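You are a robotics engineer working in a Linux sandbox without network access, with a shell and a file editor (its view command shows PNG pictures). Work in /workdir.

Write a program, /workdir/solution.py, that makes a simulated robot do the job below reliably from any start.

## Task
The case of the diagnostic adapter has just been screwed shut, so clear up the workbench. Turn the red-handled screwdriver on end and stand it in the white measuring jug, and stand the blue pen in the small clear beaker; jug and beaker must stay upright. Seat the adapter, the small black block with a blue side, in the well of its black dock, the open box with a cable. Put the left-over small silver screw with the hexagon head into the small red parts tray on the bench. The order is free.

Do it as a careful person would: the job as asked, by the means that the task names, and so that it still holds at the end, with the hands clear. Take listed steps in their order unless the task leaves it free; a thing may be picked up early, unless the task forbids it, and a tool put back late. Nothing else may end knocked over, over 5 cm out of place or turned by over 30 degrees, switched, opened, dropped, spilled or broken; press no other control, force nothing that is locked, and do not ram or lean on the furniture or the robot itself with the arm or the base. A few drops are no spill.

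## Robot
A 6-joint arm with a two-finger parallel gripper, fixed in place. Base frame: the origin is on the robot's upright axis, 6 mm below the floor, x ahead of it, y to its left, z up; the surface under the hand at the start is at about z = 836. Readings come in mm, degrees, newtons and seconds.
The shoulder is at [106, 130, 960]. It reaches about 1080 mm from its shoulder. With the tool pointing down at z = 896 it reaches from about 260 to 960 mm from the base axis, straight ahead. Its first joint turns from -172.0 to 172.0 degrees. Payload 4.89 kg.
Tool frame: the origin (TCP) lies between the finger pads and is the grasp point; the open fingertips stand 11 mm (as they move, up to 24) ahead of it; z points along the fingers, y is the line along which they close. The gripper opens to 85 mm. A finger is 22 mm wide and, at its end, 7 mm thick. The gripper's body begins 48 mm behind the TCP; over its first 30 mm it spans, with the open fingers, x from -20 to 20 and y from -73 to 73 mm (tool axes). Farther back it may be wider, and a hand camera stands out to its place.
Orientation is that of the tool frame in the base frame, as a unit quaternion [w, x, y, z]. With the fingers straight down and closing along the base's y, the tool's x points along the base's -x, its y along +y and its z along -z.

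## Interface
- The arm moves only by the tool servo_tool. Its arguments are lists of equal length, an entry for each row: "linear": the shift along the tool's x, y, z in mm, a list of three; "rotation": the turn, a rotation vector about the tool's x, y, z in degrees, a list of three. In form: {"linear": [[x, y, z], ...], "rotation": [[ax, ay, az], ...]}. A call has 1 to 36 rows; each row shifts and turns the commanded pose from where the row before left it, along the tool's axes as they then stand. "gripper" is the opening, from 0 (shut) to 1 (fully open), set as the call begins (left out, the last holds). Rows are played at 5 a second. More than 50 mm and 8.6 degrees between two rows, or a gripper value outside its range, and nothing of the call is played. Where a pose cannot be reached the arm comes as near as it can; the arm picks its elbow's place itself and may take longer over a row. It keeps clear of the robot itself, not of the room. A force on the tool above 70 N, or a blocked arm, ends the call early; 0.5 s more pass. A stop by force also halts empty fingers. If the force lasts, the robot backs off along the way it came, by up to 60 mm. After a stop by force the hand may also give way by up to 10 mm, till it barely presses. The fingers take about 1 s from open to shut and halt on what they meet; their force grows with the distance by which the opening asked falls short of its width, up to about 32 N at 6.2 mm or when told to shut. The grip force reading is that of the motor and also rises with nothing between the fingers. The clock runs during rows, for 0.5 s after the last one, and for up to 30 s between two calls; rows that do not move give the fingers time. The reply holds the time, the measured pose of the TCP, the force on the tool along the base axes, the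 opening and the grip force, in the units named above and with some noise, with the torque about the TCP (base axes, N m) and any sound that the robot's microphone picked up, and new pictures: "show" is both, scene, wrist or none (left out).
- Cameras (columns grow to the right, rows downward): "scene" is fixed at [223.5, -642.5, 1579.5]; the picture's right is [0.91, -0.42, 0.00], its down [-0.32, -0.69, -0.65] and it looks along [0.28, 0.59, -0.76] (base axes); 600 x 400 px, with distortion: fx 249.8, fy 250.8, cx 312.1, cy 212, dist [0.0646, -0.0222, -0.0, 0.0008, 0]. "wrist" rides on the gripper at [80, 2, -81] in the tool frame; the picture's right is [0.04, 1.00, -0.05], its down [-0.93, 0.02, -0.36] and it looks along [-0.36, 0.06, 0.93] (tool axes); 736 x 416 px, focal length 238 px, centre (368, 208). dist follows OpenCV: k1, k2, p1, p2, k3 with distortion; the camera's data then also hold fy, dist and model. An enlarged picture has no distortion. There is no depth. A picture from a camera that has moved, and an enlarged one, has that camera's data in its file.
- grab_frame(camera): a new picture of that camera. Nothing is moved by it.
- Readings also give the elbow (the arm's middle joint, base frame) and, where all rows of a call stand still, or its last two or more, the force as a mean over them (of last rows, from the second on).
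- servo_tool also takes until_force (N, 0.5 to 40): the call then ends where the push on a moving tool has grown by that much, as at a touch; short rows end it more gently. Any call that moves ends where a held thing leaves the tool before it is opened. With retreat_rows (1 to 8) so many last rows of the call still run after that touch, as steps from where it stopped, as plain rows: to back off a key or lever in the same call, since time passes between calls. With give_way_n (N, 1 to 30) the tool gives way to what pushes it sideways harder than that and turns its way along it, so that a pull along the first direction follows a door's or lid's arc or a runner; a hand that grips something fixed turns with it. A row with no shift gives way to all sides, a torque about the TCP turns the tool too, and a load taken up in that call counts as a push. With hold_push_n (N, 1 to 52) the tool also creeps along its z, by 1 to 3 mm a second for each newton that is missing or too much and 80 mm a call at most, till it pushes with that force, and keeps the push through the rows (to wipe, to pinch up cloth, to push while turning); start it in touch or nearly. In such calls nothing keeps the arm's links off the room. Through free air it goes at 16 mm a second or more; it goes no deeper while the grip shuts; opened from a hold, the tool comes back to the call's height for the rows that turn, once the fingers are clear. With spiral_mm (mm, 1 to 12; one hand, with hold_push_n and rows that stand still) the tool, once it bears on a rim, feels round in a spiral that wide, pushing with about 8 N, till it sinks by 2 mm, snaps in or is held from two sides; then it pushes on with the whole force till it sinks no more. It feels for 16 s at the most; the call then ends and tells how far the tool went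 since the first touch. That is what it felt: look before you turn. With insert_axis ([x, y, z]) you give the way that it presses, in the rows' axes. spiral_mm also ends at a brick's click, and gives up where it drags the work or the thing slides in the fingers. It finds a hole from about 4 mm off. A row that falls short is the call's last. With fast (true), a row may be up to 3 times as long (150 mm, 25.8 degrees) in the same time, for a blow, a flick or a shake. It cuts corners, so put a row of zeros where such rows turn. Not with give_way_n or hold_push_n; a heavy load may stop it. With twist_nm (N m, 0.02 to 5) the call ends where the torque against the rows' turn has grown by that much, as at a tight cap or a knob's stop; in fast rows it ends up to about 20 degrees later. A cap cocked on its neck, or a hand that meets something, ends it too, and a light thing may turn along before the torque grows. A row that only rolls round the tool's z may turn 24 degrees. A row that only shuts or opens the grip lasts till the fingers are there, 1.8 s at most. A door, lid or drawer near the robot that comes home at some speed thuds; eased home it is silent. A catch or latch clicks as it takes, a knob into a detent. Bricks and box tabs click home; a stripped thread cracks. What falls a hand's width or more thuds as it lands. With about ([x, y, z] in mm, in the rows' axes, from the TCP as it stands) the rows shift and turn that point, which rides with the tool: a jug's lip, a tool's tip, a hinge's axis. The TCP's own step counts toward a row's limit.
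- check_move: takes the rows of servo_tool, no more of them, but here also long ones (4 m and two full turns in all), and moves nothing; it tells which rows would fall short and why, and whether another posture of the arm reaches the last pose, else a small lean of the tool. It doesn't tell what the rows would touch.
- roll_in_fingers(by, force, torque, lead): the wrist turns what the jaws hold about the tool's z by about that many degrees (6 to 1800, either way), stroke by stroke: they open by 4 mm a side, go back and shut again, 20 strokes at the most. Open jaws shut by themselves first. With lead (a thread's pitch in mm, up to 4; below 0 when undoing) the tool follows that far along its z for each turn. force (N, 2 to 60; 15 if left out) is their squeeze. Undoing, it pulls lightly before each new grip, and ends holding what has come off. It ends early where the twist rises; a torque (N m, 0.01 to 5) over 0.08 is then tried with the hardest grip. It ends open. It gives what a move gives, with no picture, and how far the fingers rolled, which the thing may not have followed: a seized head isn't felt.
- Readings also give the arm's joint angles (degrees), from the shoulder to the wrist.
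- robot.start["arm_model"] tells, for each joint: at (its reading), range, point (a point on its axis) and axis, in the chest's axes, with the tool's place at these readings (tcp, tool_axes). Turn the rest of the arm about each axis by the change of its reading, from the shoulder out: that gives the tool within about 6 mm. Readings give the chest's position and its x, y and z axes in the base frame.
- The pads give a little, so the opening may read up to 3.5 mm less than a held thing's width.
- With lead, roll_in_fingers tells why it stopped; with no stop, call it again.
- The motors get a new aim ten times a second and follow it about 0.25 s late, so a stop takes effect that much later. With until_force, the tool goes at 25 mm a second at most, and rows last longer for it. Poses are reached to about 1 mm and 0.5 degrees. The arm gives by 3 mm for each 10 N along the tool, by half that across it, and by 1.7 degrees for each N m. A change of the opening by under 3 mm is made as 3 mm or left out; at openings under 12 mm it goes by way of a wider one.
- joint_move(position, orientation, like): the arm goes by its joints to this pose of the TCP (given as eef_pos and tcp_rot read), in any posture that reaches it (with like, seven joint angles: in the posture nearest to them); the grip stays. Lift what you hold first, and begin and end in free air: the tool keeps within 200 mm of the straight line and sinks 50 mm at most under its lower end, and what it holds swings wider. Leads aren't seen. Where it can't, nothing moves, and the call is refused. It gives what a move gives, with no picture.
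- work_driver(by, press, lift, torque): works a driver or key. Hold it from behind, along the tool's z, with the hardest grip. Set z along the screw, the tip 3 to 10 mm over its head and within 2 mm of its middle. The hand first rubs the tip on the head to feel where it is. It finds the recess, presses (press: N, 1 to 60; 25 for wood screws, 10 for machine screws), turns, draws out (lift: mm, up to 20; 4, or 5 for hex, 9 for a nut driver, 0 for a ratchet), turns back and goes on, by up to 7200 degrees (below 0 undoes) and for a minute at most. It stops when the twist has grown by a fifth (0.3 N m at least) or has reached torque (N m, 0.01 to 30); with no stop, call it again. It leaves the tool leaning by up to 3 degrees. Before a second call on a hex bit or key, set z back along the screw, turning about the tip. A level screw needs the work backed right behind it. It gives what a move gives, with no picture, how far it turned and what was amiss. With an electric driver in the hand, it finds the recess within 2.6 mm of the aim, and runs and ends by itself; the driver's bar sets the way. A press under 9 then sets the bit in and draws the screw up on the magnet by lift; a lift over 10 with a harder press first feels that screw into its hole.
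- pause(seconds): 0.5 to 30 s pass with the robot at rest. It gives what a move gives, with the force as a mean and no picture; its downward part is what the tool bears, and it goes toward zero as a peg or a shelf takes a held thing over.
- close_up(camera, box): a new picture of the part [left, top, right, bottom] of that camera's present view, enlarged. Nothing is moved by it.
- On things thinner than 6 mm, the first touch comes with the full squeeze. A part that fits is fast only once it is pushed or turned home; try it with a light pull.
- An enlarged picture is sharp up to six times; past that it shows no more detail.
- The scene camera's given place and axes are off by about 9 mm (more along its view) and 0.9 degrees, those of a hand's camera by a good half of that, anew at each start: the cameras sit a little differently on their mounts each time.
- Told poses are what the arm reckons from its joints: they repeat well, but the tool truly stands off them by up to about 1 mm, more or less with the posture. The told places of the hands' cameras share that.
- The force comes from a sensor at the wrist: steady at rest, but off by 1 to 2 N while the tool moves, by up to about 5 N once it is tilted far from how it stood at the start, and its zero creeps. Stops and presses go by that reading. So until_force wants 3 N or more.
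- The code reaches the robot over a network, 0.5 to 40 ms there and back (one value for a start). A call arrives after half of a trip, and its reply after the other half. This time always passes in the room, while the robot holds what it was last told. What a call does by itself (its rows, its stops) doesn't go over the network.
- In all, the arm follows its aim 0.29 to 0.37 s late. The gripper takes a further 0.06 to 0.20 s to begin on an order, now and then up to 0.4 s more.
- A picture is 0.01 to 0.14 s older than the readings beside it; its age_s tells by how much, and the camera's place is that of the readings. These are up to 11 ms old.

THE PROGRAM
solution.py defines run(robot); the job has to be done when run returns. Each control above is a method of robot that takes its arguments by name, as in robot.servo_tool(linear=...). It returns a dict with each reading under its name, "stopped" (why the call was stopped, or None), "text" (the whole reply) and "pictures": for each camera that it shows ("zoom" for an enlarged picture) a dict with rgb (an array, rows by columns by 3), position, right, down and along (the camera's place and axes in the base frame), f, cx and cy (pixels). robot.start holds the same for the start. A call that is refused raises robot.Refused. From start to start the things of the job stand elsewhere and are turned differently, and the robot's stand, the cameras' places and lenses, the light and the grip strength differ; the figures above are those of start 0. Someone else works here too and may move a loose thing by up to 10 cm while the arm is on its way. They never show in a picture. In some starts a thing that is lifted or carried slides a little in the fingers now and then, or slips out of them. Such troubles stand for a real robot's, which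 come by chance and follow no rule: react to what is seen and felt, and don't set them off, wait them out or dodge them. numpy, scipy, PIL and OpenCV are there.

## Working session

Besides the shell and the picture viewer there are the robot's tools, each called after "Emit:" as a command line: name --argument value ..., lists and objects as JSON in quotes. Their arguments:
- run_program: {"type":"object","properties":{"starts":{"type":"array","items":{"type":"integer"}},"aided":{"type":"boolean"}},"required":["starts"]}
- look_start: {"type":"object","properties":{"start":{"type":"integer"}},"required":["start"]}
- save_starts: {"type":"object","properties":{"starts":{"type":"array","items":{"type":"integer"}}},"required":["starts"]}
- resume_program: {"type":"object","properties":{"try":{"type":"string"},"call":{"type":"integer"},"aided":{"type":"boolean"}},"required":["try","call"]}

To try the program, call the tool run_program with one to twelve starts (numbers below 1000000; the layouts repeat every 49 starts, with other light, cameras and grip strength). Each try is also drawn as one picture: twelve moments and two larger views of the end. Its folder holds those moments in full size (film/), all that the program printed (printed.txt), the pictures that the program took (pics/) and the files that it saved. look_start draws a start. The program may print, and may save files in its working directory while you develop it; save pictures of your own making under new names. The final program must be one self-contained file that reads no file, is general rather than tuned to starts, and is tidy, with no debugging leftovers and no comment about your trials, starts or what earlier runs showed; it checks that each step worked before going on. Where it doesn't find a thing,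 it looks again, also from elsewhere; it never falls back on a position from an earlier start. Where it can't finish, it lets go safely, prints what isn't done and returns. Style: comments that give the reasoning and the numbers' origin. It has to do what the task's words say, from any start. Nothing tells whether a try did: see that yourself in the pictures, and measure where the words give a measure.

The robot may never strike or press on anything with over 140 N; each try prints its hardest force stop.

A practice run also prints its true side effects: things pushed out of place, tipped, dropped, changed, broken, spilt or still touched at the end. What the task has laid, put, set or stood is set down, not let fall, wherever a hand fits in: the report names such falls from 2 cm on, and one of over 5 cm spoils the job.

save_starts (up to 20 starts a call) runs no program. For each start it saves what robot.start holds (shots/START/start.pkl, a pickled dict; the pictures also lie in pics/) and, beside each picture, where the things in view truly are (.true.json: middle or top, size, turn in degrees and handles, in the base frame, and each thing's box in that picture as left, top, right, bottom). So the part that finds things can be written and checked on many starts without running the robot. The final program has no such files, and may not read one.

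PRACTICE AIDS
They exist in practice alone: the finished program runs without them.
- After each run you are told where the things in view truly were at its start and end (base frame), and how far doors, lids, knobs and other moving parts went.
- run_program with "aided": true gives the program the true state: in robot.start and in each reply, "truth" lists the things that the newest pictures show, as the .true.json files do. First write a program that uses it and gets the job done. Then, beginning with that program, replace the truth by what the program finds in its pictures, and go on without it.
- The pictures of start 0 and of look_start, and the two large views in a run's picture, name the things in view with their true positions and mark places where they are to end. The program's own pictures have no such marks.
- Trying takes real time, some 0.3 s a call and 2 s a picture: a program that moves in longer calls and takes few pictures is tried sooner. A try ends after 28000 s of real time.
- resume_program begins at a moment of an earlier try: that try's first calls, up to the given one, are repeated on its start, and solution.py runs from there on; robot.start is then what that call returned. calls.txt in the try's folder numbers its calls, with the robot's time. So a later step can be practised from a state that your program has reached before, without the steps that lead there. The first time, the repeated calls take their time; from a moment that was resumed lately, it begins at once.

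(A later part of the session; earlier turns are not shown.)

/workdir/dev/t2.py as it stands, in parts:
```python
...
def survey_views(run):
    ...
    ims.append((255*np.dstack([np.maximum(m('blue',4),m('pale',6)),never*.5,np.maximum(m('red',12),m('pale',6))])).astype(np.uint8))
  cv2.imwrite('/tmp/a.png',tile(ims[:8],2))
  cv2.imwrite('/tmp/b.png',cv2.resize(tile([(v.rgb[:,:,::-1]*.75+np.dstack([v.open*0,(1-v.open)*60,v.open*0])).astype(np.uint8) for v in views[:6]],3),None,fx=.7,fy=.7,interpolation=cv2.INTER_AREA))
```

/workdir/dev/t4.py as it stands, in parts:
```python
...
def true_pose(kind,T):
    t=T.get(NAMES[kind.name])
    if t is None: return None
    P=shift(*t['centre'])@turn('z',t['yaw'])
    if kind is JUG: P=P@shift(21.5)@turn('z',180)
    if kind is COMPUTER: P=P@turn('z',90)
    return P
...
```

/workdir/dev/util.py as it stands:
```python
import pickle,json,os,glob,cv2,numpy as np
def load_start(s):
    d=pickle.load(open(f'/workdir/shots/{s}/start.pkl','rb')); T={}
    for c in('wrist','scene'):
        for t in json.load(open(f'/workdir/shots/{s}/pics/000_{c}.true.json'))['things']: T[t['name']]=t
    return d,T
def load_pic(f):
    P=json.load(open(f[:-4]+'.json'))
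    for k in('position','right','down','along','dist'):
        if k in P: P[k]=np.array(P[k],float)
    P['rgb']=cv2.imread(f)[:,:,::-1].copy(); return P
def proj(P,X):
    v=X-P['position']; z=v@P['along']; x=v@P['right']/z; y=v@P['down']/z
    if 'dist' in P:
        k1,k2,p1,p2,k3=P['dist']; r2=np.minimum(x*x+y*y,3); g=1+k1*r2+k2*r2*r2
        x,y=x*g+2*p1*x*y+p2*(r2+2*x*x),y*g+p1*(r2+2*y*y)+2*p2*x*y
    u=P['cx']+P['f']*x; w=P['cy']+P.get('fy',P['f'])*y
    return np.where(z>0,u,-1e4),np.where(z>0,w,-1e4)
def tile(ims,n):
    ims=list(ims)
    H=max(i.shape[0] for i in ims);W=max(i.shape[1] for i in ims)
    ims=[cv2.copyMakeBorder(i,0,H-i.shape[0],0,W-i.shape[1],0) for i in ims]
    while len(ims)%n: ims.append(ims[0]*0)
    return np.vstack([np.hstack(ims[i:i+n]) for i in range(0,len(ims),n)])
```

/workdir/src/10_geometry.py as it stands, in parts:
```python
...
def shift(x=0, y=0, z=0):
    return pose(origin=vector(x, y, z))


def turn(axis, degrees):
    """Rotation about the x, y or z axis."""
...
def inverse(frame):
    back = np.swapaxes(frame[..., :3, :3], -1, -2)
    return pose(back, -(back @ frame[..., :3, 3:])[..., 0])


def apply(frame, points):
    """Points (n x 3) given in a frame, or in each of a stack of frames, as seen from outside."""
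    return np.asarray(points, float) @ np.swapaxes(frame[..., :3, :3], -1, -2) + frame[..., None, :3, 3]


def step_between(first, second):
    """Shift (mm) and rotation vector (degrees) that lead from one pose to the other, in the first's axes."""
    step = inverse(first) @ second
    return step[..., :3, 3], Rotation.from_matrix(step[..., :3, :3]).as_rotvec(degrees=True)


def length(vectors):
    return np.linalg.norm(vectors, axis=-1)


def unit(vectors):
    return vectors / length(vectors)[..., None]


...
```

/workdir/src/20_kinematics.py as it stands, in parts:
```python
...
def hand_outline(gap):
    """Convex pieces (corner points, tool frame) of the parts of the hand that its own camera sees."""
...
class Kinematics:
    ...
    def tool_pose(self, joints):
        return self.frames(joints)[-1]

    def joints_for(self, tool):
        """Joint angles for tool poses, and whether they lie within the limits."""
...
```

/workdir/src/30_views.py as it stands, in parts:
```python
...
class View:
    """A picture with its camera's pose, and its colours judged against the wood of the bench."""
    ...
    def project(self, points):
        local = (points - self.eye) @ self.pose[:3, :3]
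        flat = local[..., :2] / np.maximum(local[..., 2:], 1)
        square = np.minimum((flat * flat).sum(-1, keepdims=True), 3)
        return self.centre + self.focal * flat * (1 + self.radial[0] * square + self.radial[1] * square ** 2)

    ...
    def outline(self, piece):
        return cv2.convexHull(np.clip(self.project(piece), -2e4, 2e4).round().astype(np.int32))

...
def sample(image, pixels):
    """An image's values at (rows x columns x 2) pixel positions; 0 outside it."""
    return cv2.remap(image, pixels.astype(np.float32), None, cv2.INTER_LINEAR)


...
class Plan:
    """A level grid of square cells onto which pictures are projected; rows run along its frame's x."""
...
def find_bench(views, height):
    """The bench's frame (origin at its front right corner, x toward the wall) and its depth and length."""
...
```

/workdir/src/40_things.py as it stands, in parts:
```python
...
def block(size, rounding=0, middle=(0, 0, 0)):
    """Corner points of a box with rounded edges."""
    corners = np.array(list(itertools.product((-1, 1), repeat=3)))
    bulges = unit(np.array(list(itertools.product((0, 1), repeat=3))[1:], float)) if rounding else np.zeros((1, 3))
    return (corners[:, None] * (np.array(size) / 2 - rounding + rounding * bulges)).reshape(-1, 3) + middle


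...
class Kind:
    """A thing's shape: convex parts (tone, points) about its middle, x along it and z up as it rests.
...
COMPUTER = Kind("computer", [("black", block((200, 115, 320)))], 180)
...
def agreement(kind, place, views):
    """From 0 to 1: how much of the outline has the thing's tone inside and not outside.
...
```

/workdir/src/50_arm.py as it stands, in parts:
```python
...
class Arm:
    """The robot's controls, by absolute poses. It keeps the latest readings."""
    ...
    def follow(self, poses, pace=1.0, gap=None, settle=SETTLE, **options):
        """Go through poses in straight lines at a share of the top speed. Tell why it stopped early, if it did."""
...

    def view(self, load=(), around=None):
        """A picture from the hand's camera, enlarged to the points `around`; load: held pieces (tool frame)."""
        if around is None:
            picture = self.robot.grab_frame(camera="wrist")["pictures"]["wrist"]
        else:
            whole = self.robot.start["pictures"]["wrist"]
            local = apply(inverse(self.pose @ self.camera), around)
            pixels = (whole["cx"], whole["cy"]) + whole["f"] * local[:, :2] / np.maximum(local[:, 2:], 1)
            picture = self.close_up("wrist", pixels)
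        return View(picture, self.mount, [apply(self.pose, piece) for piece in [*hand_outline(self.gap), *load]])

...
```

View /workdir/start0/pics/000_scene.png

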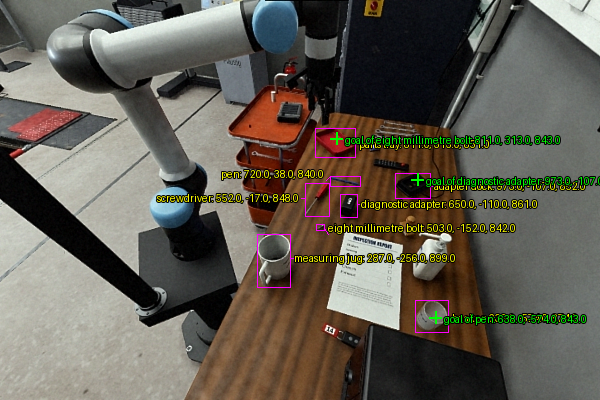

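View /workdir/start0/pics/000_wrist.png

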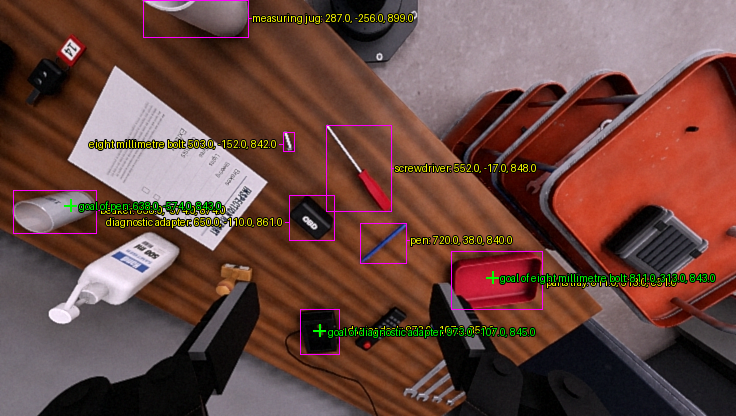

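```bash
cd /workdir; cat > dev/build.sh <<'E'
#!/bin/bash
# usage: build.sh [extra dev files appended]
cd /workdir; cat src/*.py "$@" > solution.py; python -c "import ast;ast.parse(open('solution.py').read())"
E
chmod +x dev/build.sh; head -c 400 dev/benchframes.json; echo; cat dev/benchframe.py | head -40; python - <<'E'
import sys; sys.path.insert(0,'dev')
from util import *
d,T=load_start(0)
for t in T.values(): print({k:v for k,v in t.items() if k!='box'})
E
```

```text
{"0": [-41.5, -90, 300], "1": [1.5, 0, 0], "2": [-48.0, -9, 303], "3": [-44.0, -3, 279], "4": [-45.0, -48, 303], "5": [-7.0, -6, -78], "6": [-47.5, -33, 324], "7": [-1.5, -108, 66], "8": [-7.5, -60, 27], "9": [-40.0, -60, 303], "10": [-43.0, 9, 303], "11": [-41.5, -6, 300], "12": [-51.0, 6, 303], "13": [-40.0, -63, 36], "14": [-43.0, -75, 336], "15": [-48.5, -48, 327], "16": [1.5, -96, 36], "17": 
import sys; sys.path.insert(0,'dev')
from util import *
log=pickle.load(open('runs/004_start1/log.pkl','rb'))
Ps=[l['pictures']['wrist'] for l in log if 'wrist' in l['pictures']]
def ortho(Ps,z,yaw,us,vs):
    v,u=np.meshgrid(vs,us); c,s=np.cos(np.radians(yaw)),np.sin(np.radians(yaw))
    X=np.dstack([c*u-s*v,s*u+c*v,u*0+z]); L=[]
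    for P in Ps:
        a,b=proj(P,X); im=cv2.remap(P['rgb'],(a-.5).astype('f'),(b-.5).astype('f'),cv2.INTER_LINEAR).astype('f')
        H,W=P['rgb'].shape[:2]; bad=(a<1)|(a>W-1)|(b<1)|(b>H-1)
        if W>700: bad|=(b>390)|((b>235)&(abs(a-368)>70))
        im[bad]=np.nan; L.append(im)
    return np.nanmedian(L,0) if len(L)>1 else L[0]
def feat(im):
    r,g,b=im[...,0]+3,im[...,1]+3,im[...,2]+3
    wood=(r/g>1.3)&(g/b>1.1)&(r/g<2.6)
    return np.where(np.isnan(r),0,wood*2.-1).astype('f')
Y=1.35
tm=ortho(Ps,820,Y,np.arange(300,1200,3.),np.arange(-900,900,3.)); ft=feat(tm)
big=np.nan_to_num(ortho(Ps,820,Y,np.arange(300,1200,1.),np.arange(-900,900,1.))).astype(np.uint8)[:,:,::-1]//2+60
big=cv2.copyMakeBorder(big,400,0,0,0,0)
B={}
for s in range(40):
    d,T=load_start(s); z=T['pen']['foot_top_z'][0]; best=None
    def tr(yaws):
        global best
        for yaw in yaws:
            f=feat(ortho([d['pictures']['wrist']],z,yaw,np.arange(90,1410,3.),np.arange(-1299,1500,3.)))+0.3*feat(ortho([d['pictures']['scene']],z,yaw,np.arange(90,1410,3.),np.arange(-1299,1500,3.)))
            m=cv2.matchTemplate(f,ft,cv2.TM_CCORR); _,sc,_,loc=cv2.minMaxLoc(m)
            if best is None or sc>best[0]: best=(sc,yaw,90+3*loc[1]-300,-1299+3*loc[0]+900)
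    tr(np.arange(-64,16,4.)); tr(best[1]+np.arange(-3,3.1,.5))
    _,yaw,du,dv=best; c,sn=np.cos(np.radians(yaw)),np.sin(np.radians(yaw))
    tb=lambda p:(c*p[0]+sn*p[1]-du,-sn*p[0]+c*p[1]-dv)
    B[s]=(yaw,du,dv)
    px=lambda p:(int(tb(p)[1]+900),int(tb(p)[0]+100))
    cv2.putText(big,str(s),px((60,0)),0,.5,(255,255,255),1)
    for n,col in(('beaker',(255,255,0)),('adapter dock',(0,255,255)),('diagnostic adapter',(255,0,255)),('pen',(255,80,0)),('screwdriver',(0,0,255)),('measuring jug',(255,255,255)),('eight millimetre bolt',(0,255,0)),('parts tray',(0,0,120))):
        t=T[n]; a=np.radians(t['yaw']); e=np.array([np.cos(a),np.sin(a)])*t['size'][0]/2; cc=np.array(t['centre'][:2])
        if n=='beaker': cv2.circle(big,px(cc),29,col,1)
        else: cv2.line(big,px(cc-e),px(cc+e),col,2)
{'name': 'screwdriver', 'centre': [552.0, -17.0, 848.0], 'size': [200.0, 24.0, 24.0], 'yaw': -142.0, 'tilt': 0, 'foot_top_z': [836.0, 860.0]}
{'name': 'measuring jug', 'centre': [287.0, -256.0, 899.0], 'size': [137.0, 94.0, 125.0], 'yaw': 45.0, 'tilt': 0, 'foot_top_z': [836.0, 961.0], 'handles': [[244.0, -298.0, 906.0]]}
{'name': 'pen', 'centre': [720.0, 38.0, 840.0], 'size': [138.0, 9.0, 9.0], 'yaw': -44.0, 'tilt': 0, 'foot_top_z': [836.0, 845.0]}
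{'name': 'beaker', 'centre': [638.0, -574.0, 874.0], 'size': [60.0, 58.0, 75.0], 'yaw': -108.0, 'tilt': 0, 'foot_top_z': [836.0, 911.0]}
{'name': 'diagnostic adapter', 'centre': [650.0, -110.0, 861.0], 'size': [80.0, 46.0, 50.0], 'yaw': 45.0, 'tilt': 0, 'foot_top_z': [836.0, 886.0]}
{'name': 'adapter dock well', 'top': [973.0, -107.0, 845.0], 'size': [88.0, 54.0], 'yaw': -174.0}
{'name': 'adapter dock', 'centre': [973.0, -107.0, 852.0], 'size': [120.0, 85.0, 32.0], 'yaw': -174.0, 'tilt': 0, 'foot_top_z': [836.0, 868.0]}
{'name': 'eight millimetre bolt', 'centre': [503.0, -152.0, 842.0], 'size': [35.0, 13.0, 13.0], 'yaw': -166.0, 'tilt': 0, 'foot_top_z': [836.0, 849.0]}
{'name': 'parts tray', 'centre': [811.0, 313.0, 851.0], 'size': [200.0, 130.0, 30.0], 'yaw': -81.0, 'tilt': 0, 'foot_top_z': [836.0, 866.0]}
```

```bash
cd /workdir; tail -5 dev/benchframe.py; cat > dev/layoutmap.py <<'E'
import sys; sys.path.insert(0,'dev')
from t2 import *
B=json.load(open('dev/benchframes.json'))
arm,views,z,T,log=survey_views('runs/006_start12')
yaw,du,dv=B['12']
F=lambda s:turn('z',B[str(s)][0])@shift(B[str(s)][1],B[str(s)][2],0)
plan=Plan(F(12)@shift(z=z),(-100,-900),(1200,900),1)
acc=0;n=0
for v in views:
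    px=v.project(plan.points); w=sample(v.open,px)[...,None]>.99; acc=acc+sample(v.rgb,px)*w.astype('f'); n=n+w
big=(acc/np.maximum(n,1)).astype(np.uint8)[:,:,::-1]//2+60; big=big.copy()
for s in range(40):
    d,T=load_start(s); I=inverse(F(s))
    px=lambda p:tuple(int(a) for a in (apply(I,[[p[0],p[1],0]])[0,:2]+(100,900))[::-1])
    cv2.putText(big,str(s),px((60,0)),0,.5,(255,255,255),1)
    for n,col in(('beaker',(255,255,0)),('adapter dock',(0,255,255)),('diagnostic adapter',(255,0,255)),('pen',(255,80,0)),('screwdriver',(0,0,255)),('measuring jug',(255,255,255)),('eight millimetre bolt',(0,255,0)),('parts tray',(0,0,120))):
        t=T[n]; a=np.radians(t['yaw']); e=np.array([np.cos(a),np.sin(a)])*t['size'][0]/2; cc=np.array(t['centre'][:2])
        if n=='beaker': cv2.circle(big,px(cc),29,col,1); cv2.putText(big,str(s),px(cc),0,.5,col,1)
        else: cv2.line(big,px(cc-e),px(cc+e),col,2)
cv2.imwrite('/tmp/a.png',cv2.resize(big,None,fx=.8,fy=.8,interpolation=cv2.INTER_AREA))
E
python dev/layoutmap.py
```

```text
        else: cv2.line(big,px(cc-e),px(cc+e),col,2)
        if n in('beaker','adapter dock','diagnostic adapter'): cv2.putText(big,str(s),px(cc),0,.55,col,1)
    print(s,yaw,np.round(tb((60,0))),'beaker',np.round(tb(T['beaker']['centre'])),end=' | ')
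json.dump(B,open('dev/benchframes.json','w'))
cv2.imwrite('/tmp/a.png',cv2.resize(big,None,fx=.85,fy=.85,interpolation=cv2.INTER_AREA))
```

View /tmp/a.png

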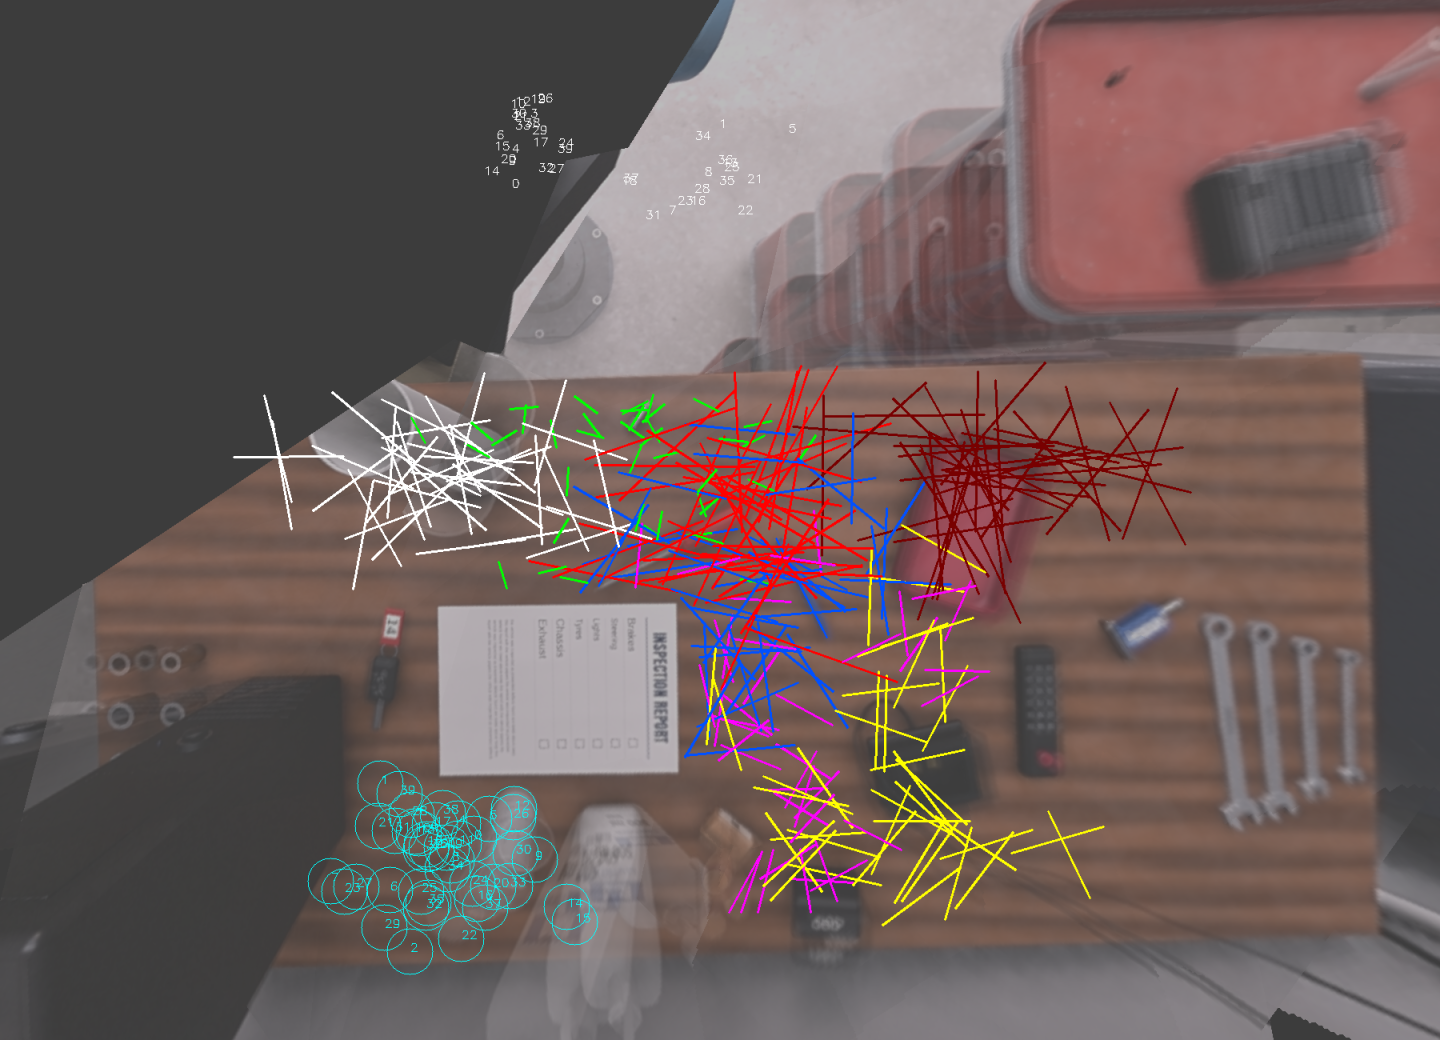

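```bash
cd /workdir; python - <<'E'
s=open('src/50_arm.py').read()
s=s.replace('''    def view(self, load=(), around=None):''','''    def glide(self, route, pace=1.0, gap=None):
        """Go through postures with all joints turning evenly, which keeps them within their limits."""
        poses, shares = [], np.linspace(0, 1, 80)[:, None]
        for first, second in zip([self.joints, *route], route):
            way = self.kinematics.tool_pose(first + shares * (second - first))
            moves, swings = step_between(way[:-1], way[1:])
            rows = np.r_[0, np.cumsum(np.maximum(length(moves) / self.ROW_MM, length(swings) / self.ROW_DEGREES))]
            marks = np.interp(np.linspace(0, rows[-1], int(1.02 * rows[-1] / pace) + 2), rows, shares[:, 0])
            # The repeated last pose is a still row, so that the lagging arm does not cut the corner.
            poses += list(self.kinematics.tool_pose(first + np.r_[marks[1:], 1][:, None] * (second - first)))
        return self.follow(poses, pace, gap, settle=self.SETTLE - 1)

    def view(self, load=(), around=None):''')
open('src/50_arm.py','w').write(s)
E
cat > dev/collect.py <<'E'
import pickle
SURVEY = [(150, 0.50, 420, 0, 0), (150, 0.68, 420, 25, -8), (330, 0.64, 400, 70, 12), (400, 0.54, 380, -10, 0),
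          (400, 0.40, 400, -60, 0), (400, 0.30, 420, 10, 0), (250, 0.28, 420, -80, 10), (130, 0.20, 420, -5, 20), (130, 0.33, 380, 0, -5)]
def run(robot):
    arm=Arm(robot); K=arm.kinematics; log=[robot.start]
    hid=[apply(arm.pose,p) for p in hand_outline(arm.gap)]
    views=[View(robot.start['pictures']['wrist'],hidden=hid)]
    og=robot.grab_frame
    class R:
        start=robot.start; servo_tool=staticmethod(robot.servo_tool)
        def grab_frame(s,**k):
            r=og(**k); log.append({**arm.reading,**r}); return r
    arm.robot=R()
    for x,share,h,yaw,tilt in SURVEY:
        fr,size=find_bench(views,830)
        T=fr@shift(x,share*size[1],h)@turn('z',yaw)@turn('y',180-tilt)
        out=T[:2,3]-K.root[:2]; T[:2,3]=K.root[:2]+unit(out)*np.clip(length(out),420,700)
        q,ok=K.joints_for(T)
        why=arm.glide([q],gap=4) if ok else 'no'
        views.append(arm.view())
        if why: print(why)
    arm.robot.grab_frame(camera='scene')
    pickle.dump(log,open('log.pkl','wb'))
E
dev/build.sh dev/collect.py
```

```text
(no output)
```

Emit:
run_program --starts '[1,7,20,23,29,14]' --aided true

```text
start 1: the program ran to its end; ended at 29 s after 19 calls; force stops 0; side effects: none; picture: runs/007_start1/film.png
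truly, at the start (base frame, mm): screwdriver middle [458.0, -41.0, 832.0], turned -45.0 degrees; measuring jug middle [475.0, -540.0, 883.0], turned 16.0 degrees; pen middle [602.0, 114.0, 825.0], turned -117.0 degrees; beaker middle [890.0, -401.0, 858.0], turned -85.0 degrees; diagnostic adapter middle [699.0, 267.0, 845.0], turned -33.0 degrees; adapter dock well top [989.0, 169.0, 829.0], turned -101.0 degrees; adapter dock middle [989.0, 169.0, 836.0], turned -101.0 degrees; eight millimetre bolt middle [448.0, -196.0, 826.0], turned 13.0 degrees; parts tray middle [477.0, 364.0, 835.0], turned 64.0 degrees
truly, at the end (base frame, mm): screwdriver middle [458.0, -41.0, 832.0], turned -45.0 degrees; measuring jug middle [475.0, -540.0, 883.0], turned 16.0 degrees; pen middle [602.0, 114.0, 825.0], turned -117.0 degrees; beaker middle [890.0, -401.0, 858.0], turned -85.0 degrees; diagnostic adapter middle [699.0, 267.0, 845.0], turned -33.0 degrees; adapter dock well top [989.0, 169.0, 829.0], turned -101.0 degrees; adapter dock middle [989.0, 169.0, 836.0], turned -101.0 degrees; eight millimetre bolt middle [448.0, -196.0, 826.0], turned 13.0 degrees; parts tray middle [477.0, 364.0, 835.0], turned 64.0 degrees; computer power key middle [736.0, -521.0, 979.0], slid to -0.0 (shut 0.0, open 4.0)
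truly, parts that move: remote power key slides from 0 (shut) to 4 (open) mm: -0 at the start, -0 to -0 on the way, -0 at the end; sanitiser pump slides from 0 (shut) to 13 (open) mm: -0 at the start, -0 to -0 on the way, -0 at the end; computer power key slides from 0 (shut) to 4 (open) mm: -0 at the start, -0 to -0 on the way, -0 at the end

start 7: the program ran to its end; ended at 31 s after 19 calls; force stops 0; side effects: none; picture: runs/007_start7/film.png
truly, at the start (base frame, mm): screwdriver middle [353.0, 174.0, 851.0], turned 104.0 degrees; measuring jug middle [384.0, -262.0, 902.0], turned 82.0 degrees; pen middle [516.0, 157.0, 844.0], turned 48.0 degrees; beaker middle [882.0, -444.0, 877.0], turned -159.0 degrees; diagnostic adapter middle [748.0, 151.0, 864.0], turned -124.0 degrees; adapter dock well top [630.0, 292.0, 849.0], turned -26.0 degrees; adapter dock middle [630.0, 292.0, 855.0], turned -26.0 degrees; eight millimetre bolt middle [328.0, -52.0, 845.0], turned 53.0 degrees; parts tray middle [364.0, 457.0, 854.0], turned 78.0 degrees
truly, at the end (base frame, mm): screwdriver middle [353.0, 174.0, 851.0], turned 104.0 degrees; measuring jug middle [384.0, -262.0, 902.0], turned 82.0 degrees; pen middle [516.0, 157.0, 844.0], turned 48.0 degrees; beaker middle [882.0, -444.0, 877.0], turned -159.0 degrees; diagnostic adapter middle [748.0, 151.0, 864.0], turned -124.0 degrees; adapter dock well top [630.0, 292.0, 849.0], turned -26.0 degrees; adapter dock middle [630.0, 292.0, 855.0], turned -26.0 degrees; eight millimetre bolt middle [328.0, -52.0, 845.0], turned 53.0 degrees; parts tray middle [364.0, 457.0, 854.0], turned 78.0 degrees; computer power key middle [617.0, -489.0, 999.0], slid to -0.0 (shut 0.0, open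 4.0); report sheet middle [655.0, -164.0, 840.0], its own corners [[548.0, -311.0, 839.0], [758.0, -315.0, 840.0], [763.0, -18.0, 840.0], [553.0, -14.0, 840.0]], 100% lying open; sanitiser pump middle [814.0, -104.0, 1024.0], slid to -0.0 (shut 0.0, open 13.0); car key middle [621.0, -377.0, 847.0], turned -10.0 degrees
truly, parts that move: remote power key slides from 0 (shut) to 4 (open) mm: -0 at the start, -0 to -0 on the way, -0 at the end; sanitiser pump slides from 0 (shut) to 13 (open) mm: -0 at the start, -0 to -0 on the way, -0 at the end; computer power key slides from 0 (shut) to 4 (open) mm: -0 at the start, -0 to -0 on the way, -0 at the end

start 20: the program ran to its end; ended at 22 s after 16 calls; force stops 0; side effects: none; picture: runs/007_start20/film.png
truly, at the start (base frame, mm): screwdriver middle [588.0, -43.0, 852.0], turned 168.0 degrees; measuring jug middle [317.0, -296.0, 902.0], turned 75.0 degrees; pen middle [694.0, -115.0, 844.0], turned 41.0 degrees; beaker middle [763.0, -570.0, 877.0], turned -81.0 degrees; diagnostic adapter middle [770.0, -214.0, 865.0], turned -47.0 degrees; adapter dock well top [924.0, -168.0, 849.0], turned -4.0 degrees; adapter dock middle [924.0, -168.0, 856.0], turned -4.0 degrees; eight millimetre bolt middle [404.0, -58.0, 846.0], turned -102.0 degrees; parts tray middle [708.0, 226.0, 855.0], turned -9.0 degrees; computer power key middle [386.0, -595.0, 999.0], slid to -0.0 (shut 0.0, open 4.0); small computer middle [471.0, -662.0, 1000.0], turned -128.0 degrees; sanitiser pump middle [779.0, -414.0, 1024.0], slid to -0.0 (shut 0.0, open 13.0); car key middle [459.0, -509.0, 847.0], turned -48.0 degrees; report sheet middle [617.0, -363.0, 840.0], its own corners [[442.0, -412.0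, 840.0], [605.0, -544.0, 840.0], [792.0, -314.0, 840.0], [630.0, -181.0, 840.0]], 100% lying open
truly, at the end (base frame, mm): screwdriver middle [588.0, -43.0, 852.0], turned 168.0 degrees; measuring jug middle [317.0, -296.0, 902.0], turned 75.0 degrees; pen middle [694.0, -115.0, 844.0], turned 41.0 degrees; beaker middle [763.0, -570.0, 877.0], turned -81.0 degrees; diagnostic adapter middle [770.0, -214.0, 865.0], turned -47.0 degrees; adapter dock well top [924.0, -168.0, 849.0], turned -4.0 degrees; adapter dock middle [924.0, -168.0, 856.0], turned -4.0 degrees; eight millimetre bolt middle [404.0, -58.0, 846.0], turned -102.0 degrees; parts tray middle [708.0, 226.0, 855.0], turned -9.0 degrees; computer power key middle [386.0, -595.0, 999.0], slid to -0.0 (shut 0.0, open 4.0); small computer middle [471.0, -662.0, 1000.0], turned -128.0 degrees
truly, parts that move: computer power key slides from 0 (shut) to 4 (open) mm: -0 at the start, -0 to -0 on the way, -0 at the end; sanitiser pump slides from 0 (shut) to 13 (open) mm: -0 at the start, -0 to -0 on the way, -0 at the end
no
no
no

start 23: the program ran to its end; ended at 28 s after 19 calls; force stops 0; side effects: none; picture: runs/007_start23/film.png
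truly, at the start (base frame, mm): screwdriver middle [484.0, 16.0, 833.0], turned 81.0 degrees; measuring jug middle [486.0, -292.0, 883.0], turned -40.0 degrees; pen middle [674.0, 148.0, 825.0], turned 119.0 degrees; beaker middle [955.0, -331.0, 858.0], turned 3.0 degrees; diagnostic adapter middle [633.0, 398.0, 846.0], turned -57.0 degrees; adapter dock well top [836.0, 271.0, 830.0], turned -101.0 degrees; adapter dock middle [836.0, 271.0, 837.0], turned -101.0 degrees; eight millimetre bolt middle [371.0, -187.0, 827.0], turned -53.0 degrees; parts tray middle [333.0, 542.0, 836.0], turned 21.0 degrees; sanitiser pump middle [877.0, 8.0, 1005.0], slid to -0.0 (shut 0.0, open 13.0)
truly, at the end (base frame, mm): screwdriver middle [484.0, 16.0, 833.0], turned 81.0 degrees; measuring jug middle [486.0, -292.0, 883.0], turned -40.0 degrees; pen middle [674.0, 148.0, 825.0], turned 119.0 degrees; beaker middle [955.0, -331.0, 858.0], turned 3.0 degrees; diagnostic adapter middle [633.0, 398.0, 846.0], turned -57.0 degrees; adapter dock well top [836.0, 271.0, 830.0], turned -101.0 degrees; adapter dock middle [836.0, 271.0, 837.0], turned -101.0 degrees; eight millimetre bolt middle [371.0, -187.0, 827.0], turned -53.0 degrees; parts tray middle [333.0, 542.0, 836.0], turned 21.0 degrees; computer power key middle [686.0, -429.0, 980.0], slid to -0.0 (shut 0.0, open 4.0)
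truly, parts that move: sanitiser pump slides from 0 (shut) to 13 (open) mm: -0 at the start, -0 to -0 on the way, -0 at the end; remote power key slides from 0 (shut) to 4 (open) mm: -0 at the start, -0 to -0 on the way, -0 at the end; computer power key slides from 0 (shut) to 4 (open) mm: -0 at the start, -0 to -0 on the way, -0 at the end

start 29: the program ran to its end; ended at 26 s after 18 calls; force stops 0; side effects: none; picture: runs/007_start29/film.png
truly, at the start (base frame, mm): screwdriver middle [536.0, -86.0, 847.0], turned -162.0 degrees; measuring jug middle [298.0, -287.0, 898.0], turned 127.0 degrees; pen middle [633.0, -153.0, 839.0], turned 32.0 degrees; beaker middle [722.0, -761.0, 873.0], turned 32.0 degrees; diagnostic adapter middle [1024.0, -276.0, 860.0], turned -100.0 degrees; adapter dock well top [911.0, -119.0, 844.0], turned 33.0 degrees; adapter dock middle [911.0, -119.0, 851.0], turned 33.0 degrees; eight millimetre bolt middle [529.0, -305.0, 841.0], turned -141.0 degrees; parts tray middle [762.0, 109.0, 850.0], turned 163.0 degrees; computer power key middle [387.0, -646.0, 994.0], slid to -0.0 (shut 0.0, open 4.0); small computer middle [471.0, -714.0, 995.0], turned -129.0 degrees
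truly, at the end (base frame, mm): screwdriver middle [536.0, -86.0, 847.0], turned -162.0 degrees; measuring jug middle [298.0, -287.0, 898.0], turned 127.0 degrees; pen middle [633.0, -153.0, 839.0], turned 32.0 degrees; beaker middle [722.0, -761.0, 873.0], turned 32.0 degrees; diagnostic adapter middle [1024.0, -276.0, 860.0], turned -100.0 degrees; adapter dock well top [911.0, -119.0, 844.0], turned 33.0 degrees; adapter dock middle [911.0, -119.0, 851.0], turned 33.0 degrees; eight millimetre bolt middle [529.0, -305.0, 841.0], turned -141.0 degrees; parts tray middle [762.0, 109.0, 850.0], turned 163.0 degrees; computer power key middle [387.0, -646.0, 994.0], slid to -0.0 (shut 0.0, open 4.0)
truly, parts that move: computer power key slides from 0 (shut) to 4 (open) mm: -0 at the start, -0 to -0 on the way, -0 at the end; sanitiser pump slides from 0 (shut) to 13 (open) mm: -0 at the start, -0 to -0 on the way, -0 at the end
no

start 14: the program ran to its end; ended at 26 s after 18 calls; force stops 0; side effects: none; picture: runs/007_start14/film.png
truly, at the start (base frame, mm): screwdriver middle [626.0, -87.0, 847.0], turned 23.0 degrees; measuring jug middle [303.0, -324.0, 898.0], turned -147.0 degrees; pen middle [727.0, -159.0, 840.0], turned 52.0 degrees; beaker middle [800.0, -548.0, 873.0], turned 23.0 degrees; diagnostic adapter middle [786.0, -227.0, 860.0], turned 36.0 degrees; adapter dock well top [775.0, -7.0, 844.0], turned 135.0 degrees; adapter dock middle [775.0, -7.0, 851.0], turned 135.0 degrees; eight millimetre bolt middle [442.0, -324.0, 841.0], turned 154.0 degrees; parts tray middle [725.0, 217.0, 850.0], turned 47.0 degrees
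truly, at the end (base frame, mm): screwdriver middle [626.0, -87.0, 847.0], turned 23.0 degrees; measuring jug middle [303.0, -324.0, 898.0], turned -147.0 degrees; pen middle [727.0, -159.0, 840.0], turned 52.0 degrees; beaker middle [800.0, -548.0, 873.0], turned 23.0 degrees; diagnostic adapter middle [786.0, -227.0, 860.0], turned 36.0 degrees; adapter dock well top [775.0, -7.0, 844.0], turned 135.0 degrees; adapter dock middle [775.0, -7.0, 851.0], turned 135.0 degrees; eight millimetre bolt middle [442.0, -324.0, 841.0], turned 154.0 degrees; parts tray middle [725.0, 217.0, 850.0], turned 47.0 degrees; computer power key middle [342.0, -594.0, 994.0], slid to -0.0 (shut 0.0, open 4.0); report sheet middle [588.0, -377.0, 835.0], its own corners [[410.0, -415.0, 835.0], [564.0, -558.0, 836.0], [766.0, -340.0, 836.0], [612.0, -197.0, 835.0]], 100% lying open; car key middle [421.0, -513.0, 843.0], turned -52.0 degrees
truly, parts that move: sanitiser pump slides from 0 (shut) to 13 (open) mm: -0 at the start, -0 to -0 on the way, -0 at the end; computer power key slides from 0 (shut) to 4 (open) mm: -0 at the start, -0 to -0 on the way, -0 at the end
no
```

```bash
cd /workdir; python dev/t4.py 'runs/007*'; cat > dev/t5.py <<'E'
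import sys; sys.path.insert(0,'dev')
from t4 import *
arm,views,z,T,log=survey_views(sys.argv[1])
cv2.imwrite('/tmp/b.png',cv2.resize(tile([(255*(v.rgb[:,:,::-1]/255)**.7).astype(np.uint8) for v in views[1:10]],3),None,fx=.66,fy=.66,interpolation=cv2.INTER_AREA))
E
python dev/t5.py runs/007_start7
```

```text
t1 [ 723. 1580.] iver 0.92(-2,-0|0) pen 0.96(1,-0|0) crew 1.00(-1,1|-2) pter 0.87(1,-0|0) dock 0.87(1,-1|-0) tray 0.83(-1,-2|-0) jug 0.80(1,-3|5) aker 0.98(-1,-2) uter 0.31(28,-78|-2@484,165) ttle 0.90(-0,-1|0@556,628) tamp 0.29(2,-3@530,790)  7.9s
14 [ 721. 1578.] iver 0.93(-1,-1|0) pen 0.93(2,-0|-0) crew 0.65(-2,0|0) pter 0.75(-1,-2|-1) dock 0.69(-3,1|0) tray 0.94(-4,-3|0) jug 0.73(2,3|-4) aker 0.68(-2,4) uter 0.34(14,32|-29@471,275) ttle 0.89(0,-2|-0@562,647) tamp 0.71(-2,-4@566,780)  7.8s
20 [1343. 2047.] iver 0.91(-3,0|-1) pen 0.95(1,0|0) crew 0.80(-2,-1|1) pter 0.74(1,-1|-1) dock 0.77(-236,874|-25) tray 0.79(3,-3|0) jug 0.77(-1,3|-6) aker 0.94(-2,-2) uter 0.33(69,2|-24@1147,711) ttle 0.87(-1,-2|-0@1176,1095) tamp 0.75(3,-2@1201,1238)  16.0s
23 [ 726. 1585.] iver 0.93(-0,-0|0) pen 0.92(3,-0|0) crew 0.58(-1,0|-1) pter 0.73(3,1|-1) dock 0.74(-1,1|-0) tray 0.94(4,-2|0) jug 0.73(5,-0|4) aker 0.83(-4,-0) uter 0.42(27,-34|-13@486,210) ttle 0.83(-1,-2|-3@601,660) tamp 0.35(2,-3@589,758)  8.1s
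29 [ 722. 1576.] iver 0.91(-2,-1|-0) pen 0.96(2,0|0) crew 1.00(-0,0|-2) pter 0.85(1,-2|2) dock 0.78(1,-0|-1) tray 0.94(-1,3|0) jug 0.65(4,2|-111) aker 0.86(1,2) uter 0.24(16,-81|18@473,163) ttle 0.88(-1,-0|0@556,629) tamp 0.58(-1,-3@539,793)  8.0s
t7 [ 722. 1580.] iver 0.85(-2,-1|0) pen 0.96(3,-0|-0) crew 0.88(0,-0|2) pter 0.84(-1,0|1) dock 0.78(2,2|-1) tray 0.92(-2,-4|-0) jug 0.82(-2,2|-4) aker 0.95(1,-2) uter 0.30(109,-32|-40@566,209) ttle 0.89(-0,-0|-1@555,626) tamp 0.48(1,-2@501,758)  7.7s
```

View /tmp/b.png

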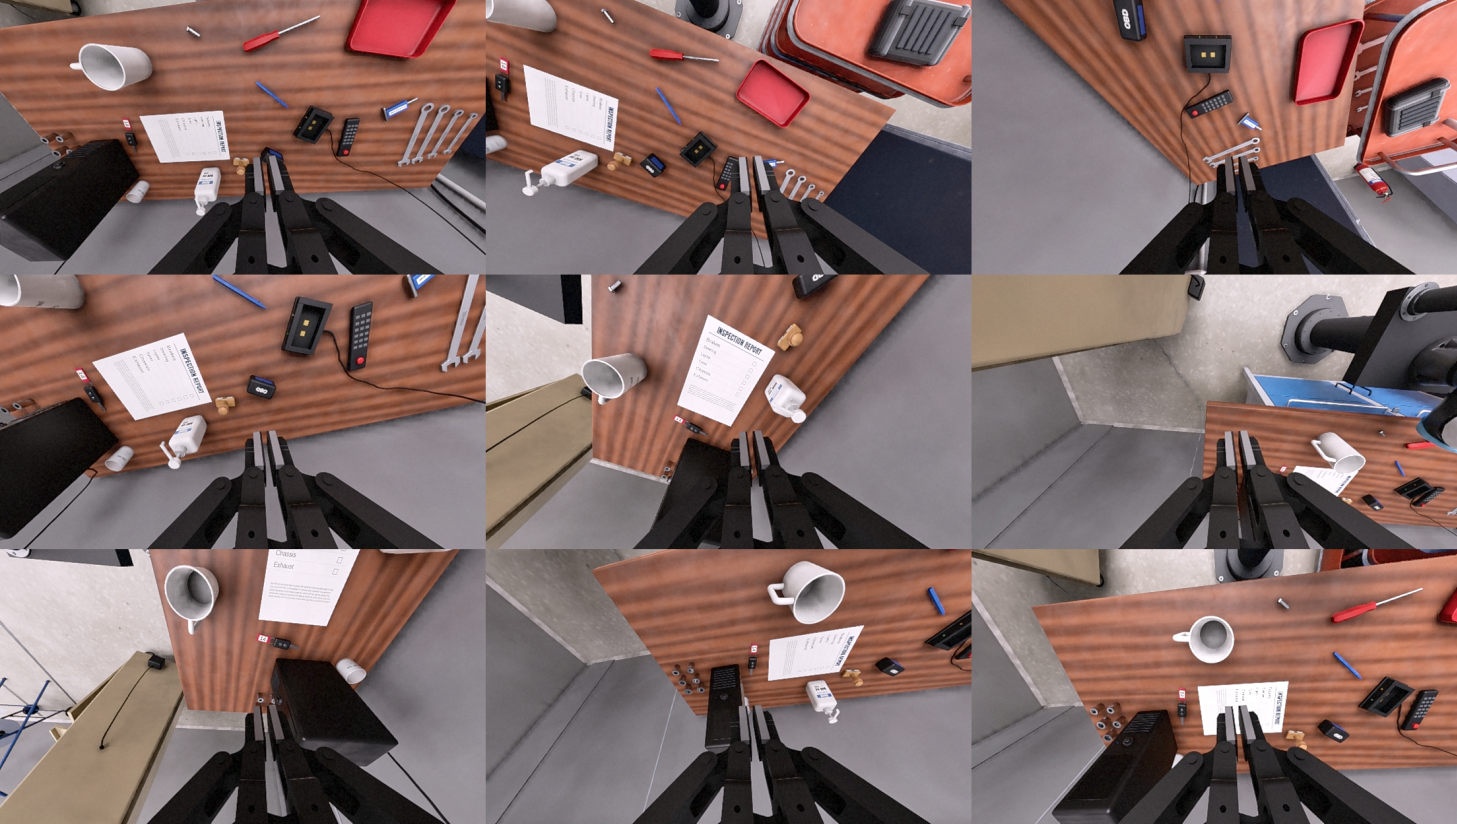

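```bash
cd /workdir; cat > dev/t5.py <<'E'
import sys; sys.path.insert(0,'dev')
from t4 import *
arm,views,z,T,log=survey_views(sys.argv[1])
print(T['small computer'])
P=true_pose(COMPUTER,T); print(agreement(COMPUTER,P,views))
ims=[]
for v in [views[i] for i in (1,4,7,8,9)]:
    im=(255*(v.rgb[:,:,::-1]/255)**.5).astype(np.uint8).copy(); cv2.polylines(im,[v.outline(apply(P,COMPUTER.points))],1,(0,255,0),1)
    ims+=[im,np.dstack([(255*v.tones['black']*v.open).astype(np.uint8)]*3)]
cv2.imwrite('/tmp/b.png',cv2.resize(tile(ims,4),None,fx=.5,fy=.5,interpolation=cv2.INTER_AREA))
E
python dev/t5.py runs/007_start7
```

```text
{'name': 'small computer', 'centre': [725.0, -489.0, 999.0], 'size': [115.0, 200.0, 320.0], 'yaw': -90.0, 'tilt': 0, 'foot_top_z': [839.0, 1159.0]}
0.4723426401615143
```

View /tmp/b.png

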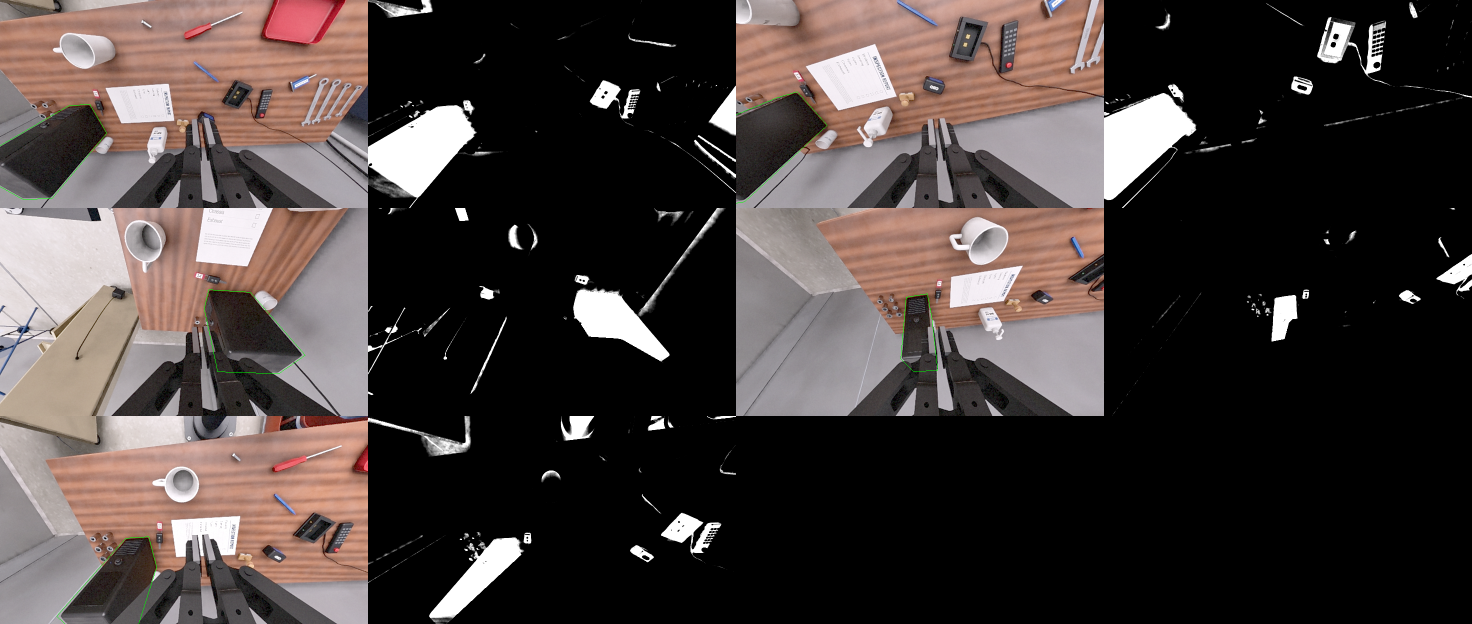

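```bash
cd /workdir; cat > dev/t5.py <<'E'
import sys; sys.path.insert(0,'dev')
from t4 import *
D=[survey_views(r) for r in sorted(glob.glob('runs/007*'))]
for size,r in[((200,w,320),r) for w in(86,90,94,98,102) for r in(0,6)]+[((196,94,320),4),((192,94,320),4),((200,94,312),4)]:
    k=Kind('computer',[('black',block(size,r))],180)
    print(size,r,np.round([agreement(k,true_pose(COMPUTER,T),views) for arm,views,z,T,log in D],2))
E
python dev/t5.py
```

```text
(200, 86, 320) 0 [0.48 0.46 0.48 0.47 0.43 0.51]
(200, 86, 320) 6 [0.46 0.43 0.43 0.46 0.45 0.46]
(200, 90, 320) 0 [0.51 0.51 0.54 0.52 0.49 0.56]
(200, 90, 320) 6 [0.49 0.47 0.46 0.5  0.47 0.5 ]
(200, 94, 320) 0 [0.55 0.56 0.59 0.6  0.52 0.6 ]
(200, 94, 320) 6 [0.52 0.52 0.52 0.53 0.52 0.56]
(200, 98, 320) 0 [0.61 0.62 0.63 0.65 0.58 0.65]
(200, 98, 320) 6 [0.56 0.58 0.61 0.6  0.58 0.62]
(200, 102, 320) 0 [0.69 0.65 0.68 0.69 0.66 0.68]
(200, 102, 320) 6 [0.64 0.66 0.66 0.71 0.65 0.68]
(196, 94, 320) 4 [0.5  0.5  0.51 0.52 0.5  0.51]
(192, 94, 320) 4 [0.46 0.44 0.47 0.49 0.48 0.43]
(200, 94, 312) 4 [0.54 0.55 0.57 0.53 0.55 0.59]
```

```bash
cd /workdir; sed -i 's/^for size,r in.*/for size,r in[((200,w,320),r) for w in(106,110,115) for r in(4,8,12,16)]+[((206,110,320),10),((200,110,326),10)]:/' dev/t5.py; python dev/t5.py; python - <<'E'
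import cv2,glob,numpy as np
f=sorted(glob.glob('/workdir/runs/007_start7/pics/*wrist*.png'))
a=cv2.imread(f[-1])[200:416,40:300]; b=cv2.imread(f[-3])[140:356,370:630]
cv2.imwrite('/tmp/b.png',cv2.resize((255*(np.hstack([a,b])/255)**.45).astype(np.uint8),None,fx=2,fy=2))
E
```

```text
(200, 106, 320) 4 [0.75 0.72 0.71 0.75 0.77 0.74]
(200, 106, 320) 8 [0.7  0.7  0.73 0.75 0.73 0.72]
(200, 106, 320) 12 [0.58 0.61 0.67 0.64 0.6  0.64]
(200, 106, 320) 16 [0.48 0.48 0.54 0.51 0.51 0.5 ]
(200, 110, 320) 4 [0.76 0.72 0.7  0.76 0.78 0.76]
(200, 110, 320) 8 [0.76 0.74 0.77 0.77 0.79 0.75]
(200, 110, 320) 12 [0.71 0.71 0.75 0.75 0.73 0.71]
(200, 110, 320) 16 [0.55 0.58 0.64 0.61 0.59 0.61]
(200, 115, 320) 4 [0.75 0.66 0.65 0.68 0.7  0.72]
(200, 115, 320) 8 [0.76 0.74 0.75 0.78 0.8  0.77]
(200, 115, 320) 12 [0.78 0.75 0.78 0.78 0.8  0.75]
(200, 115, 320) 16 [0.7  0.71 0.75 0.73 0.73 0.7 ]
(206, 110, 320) 10 [0.71 0.67 0.73 0.72 0.71 0.69]
(200, 110, 326) 10 [0.75 0.74 0.7  0.76 0.79 0.75]
```

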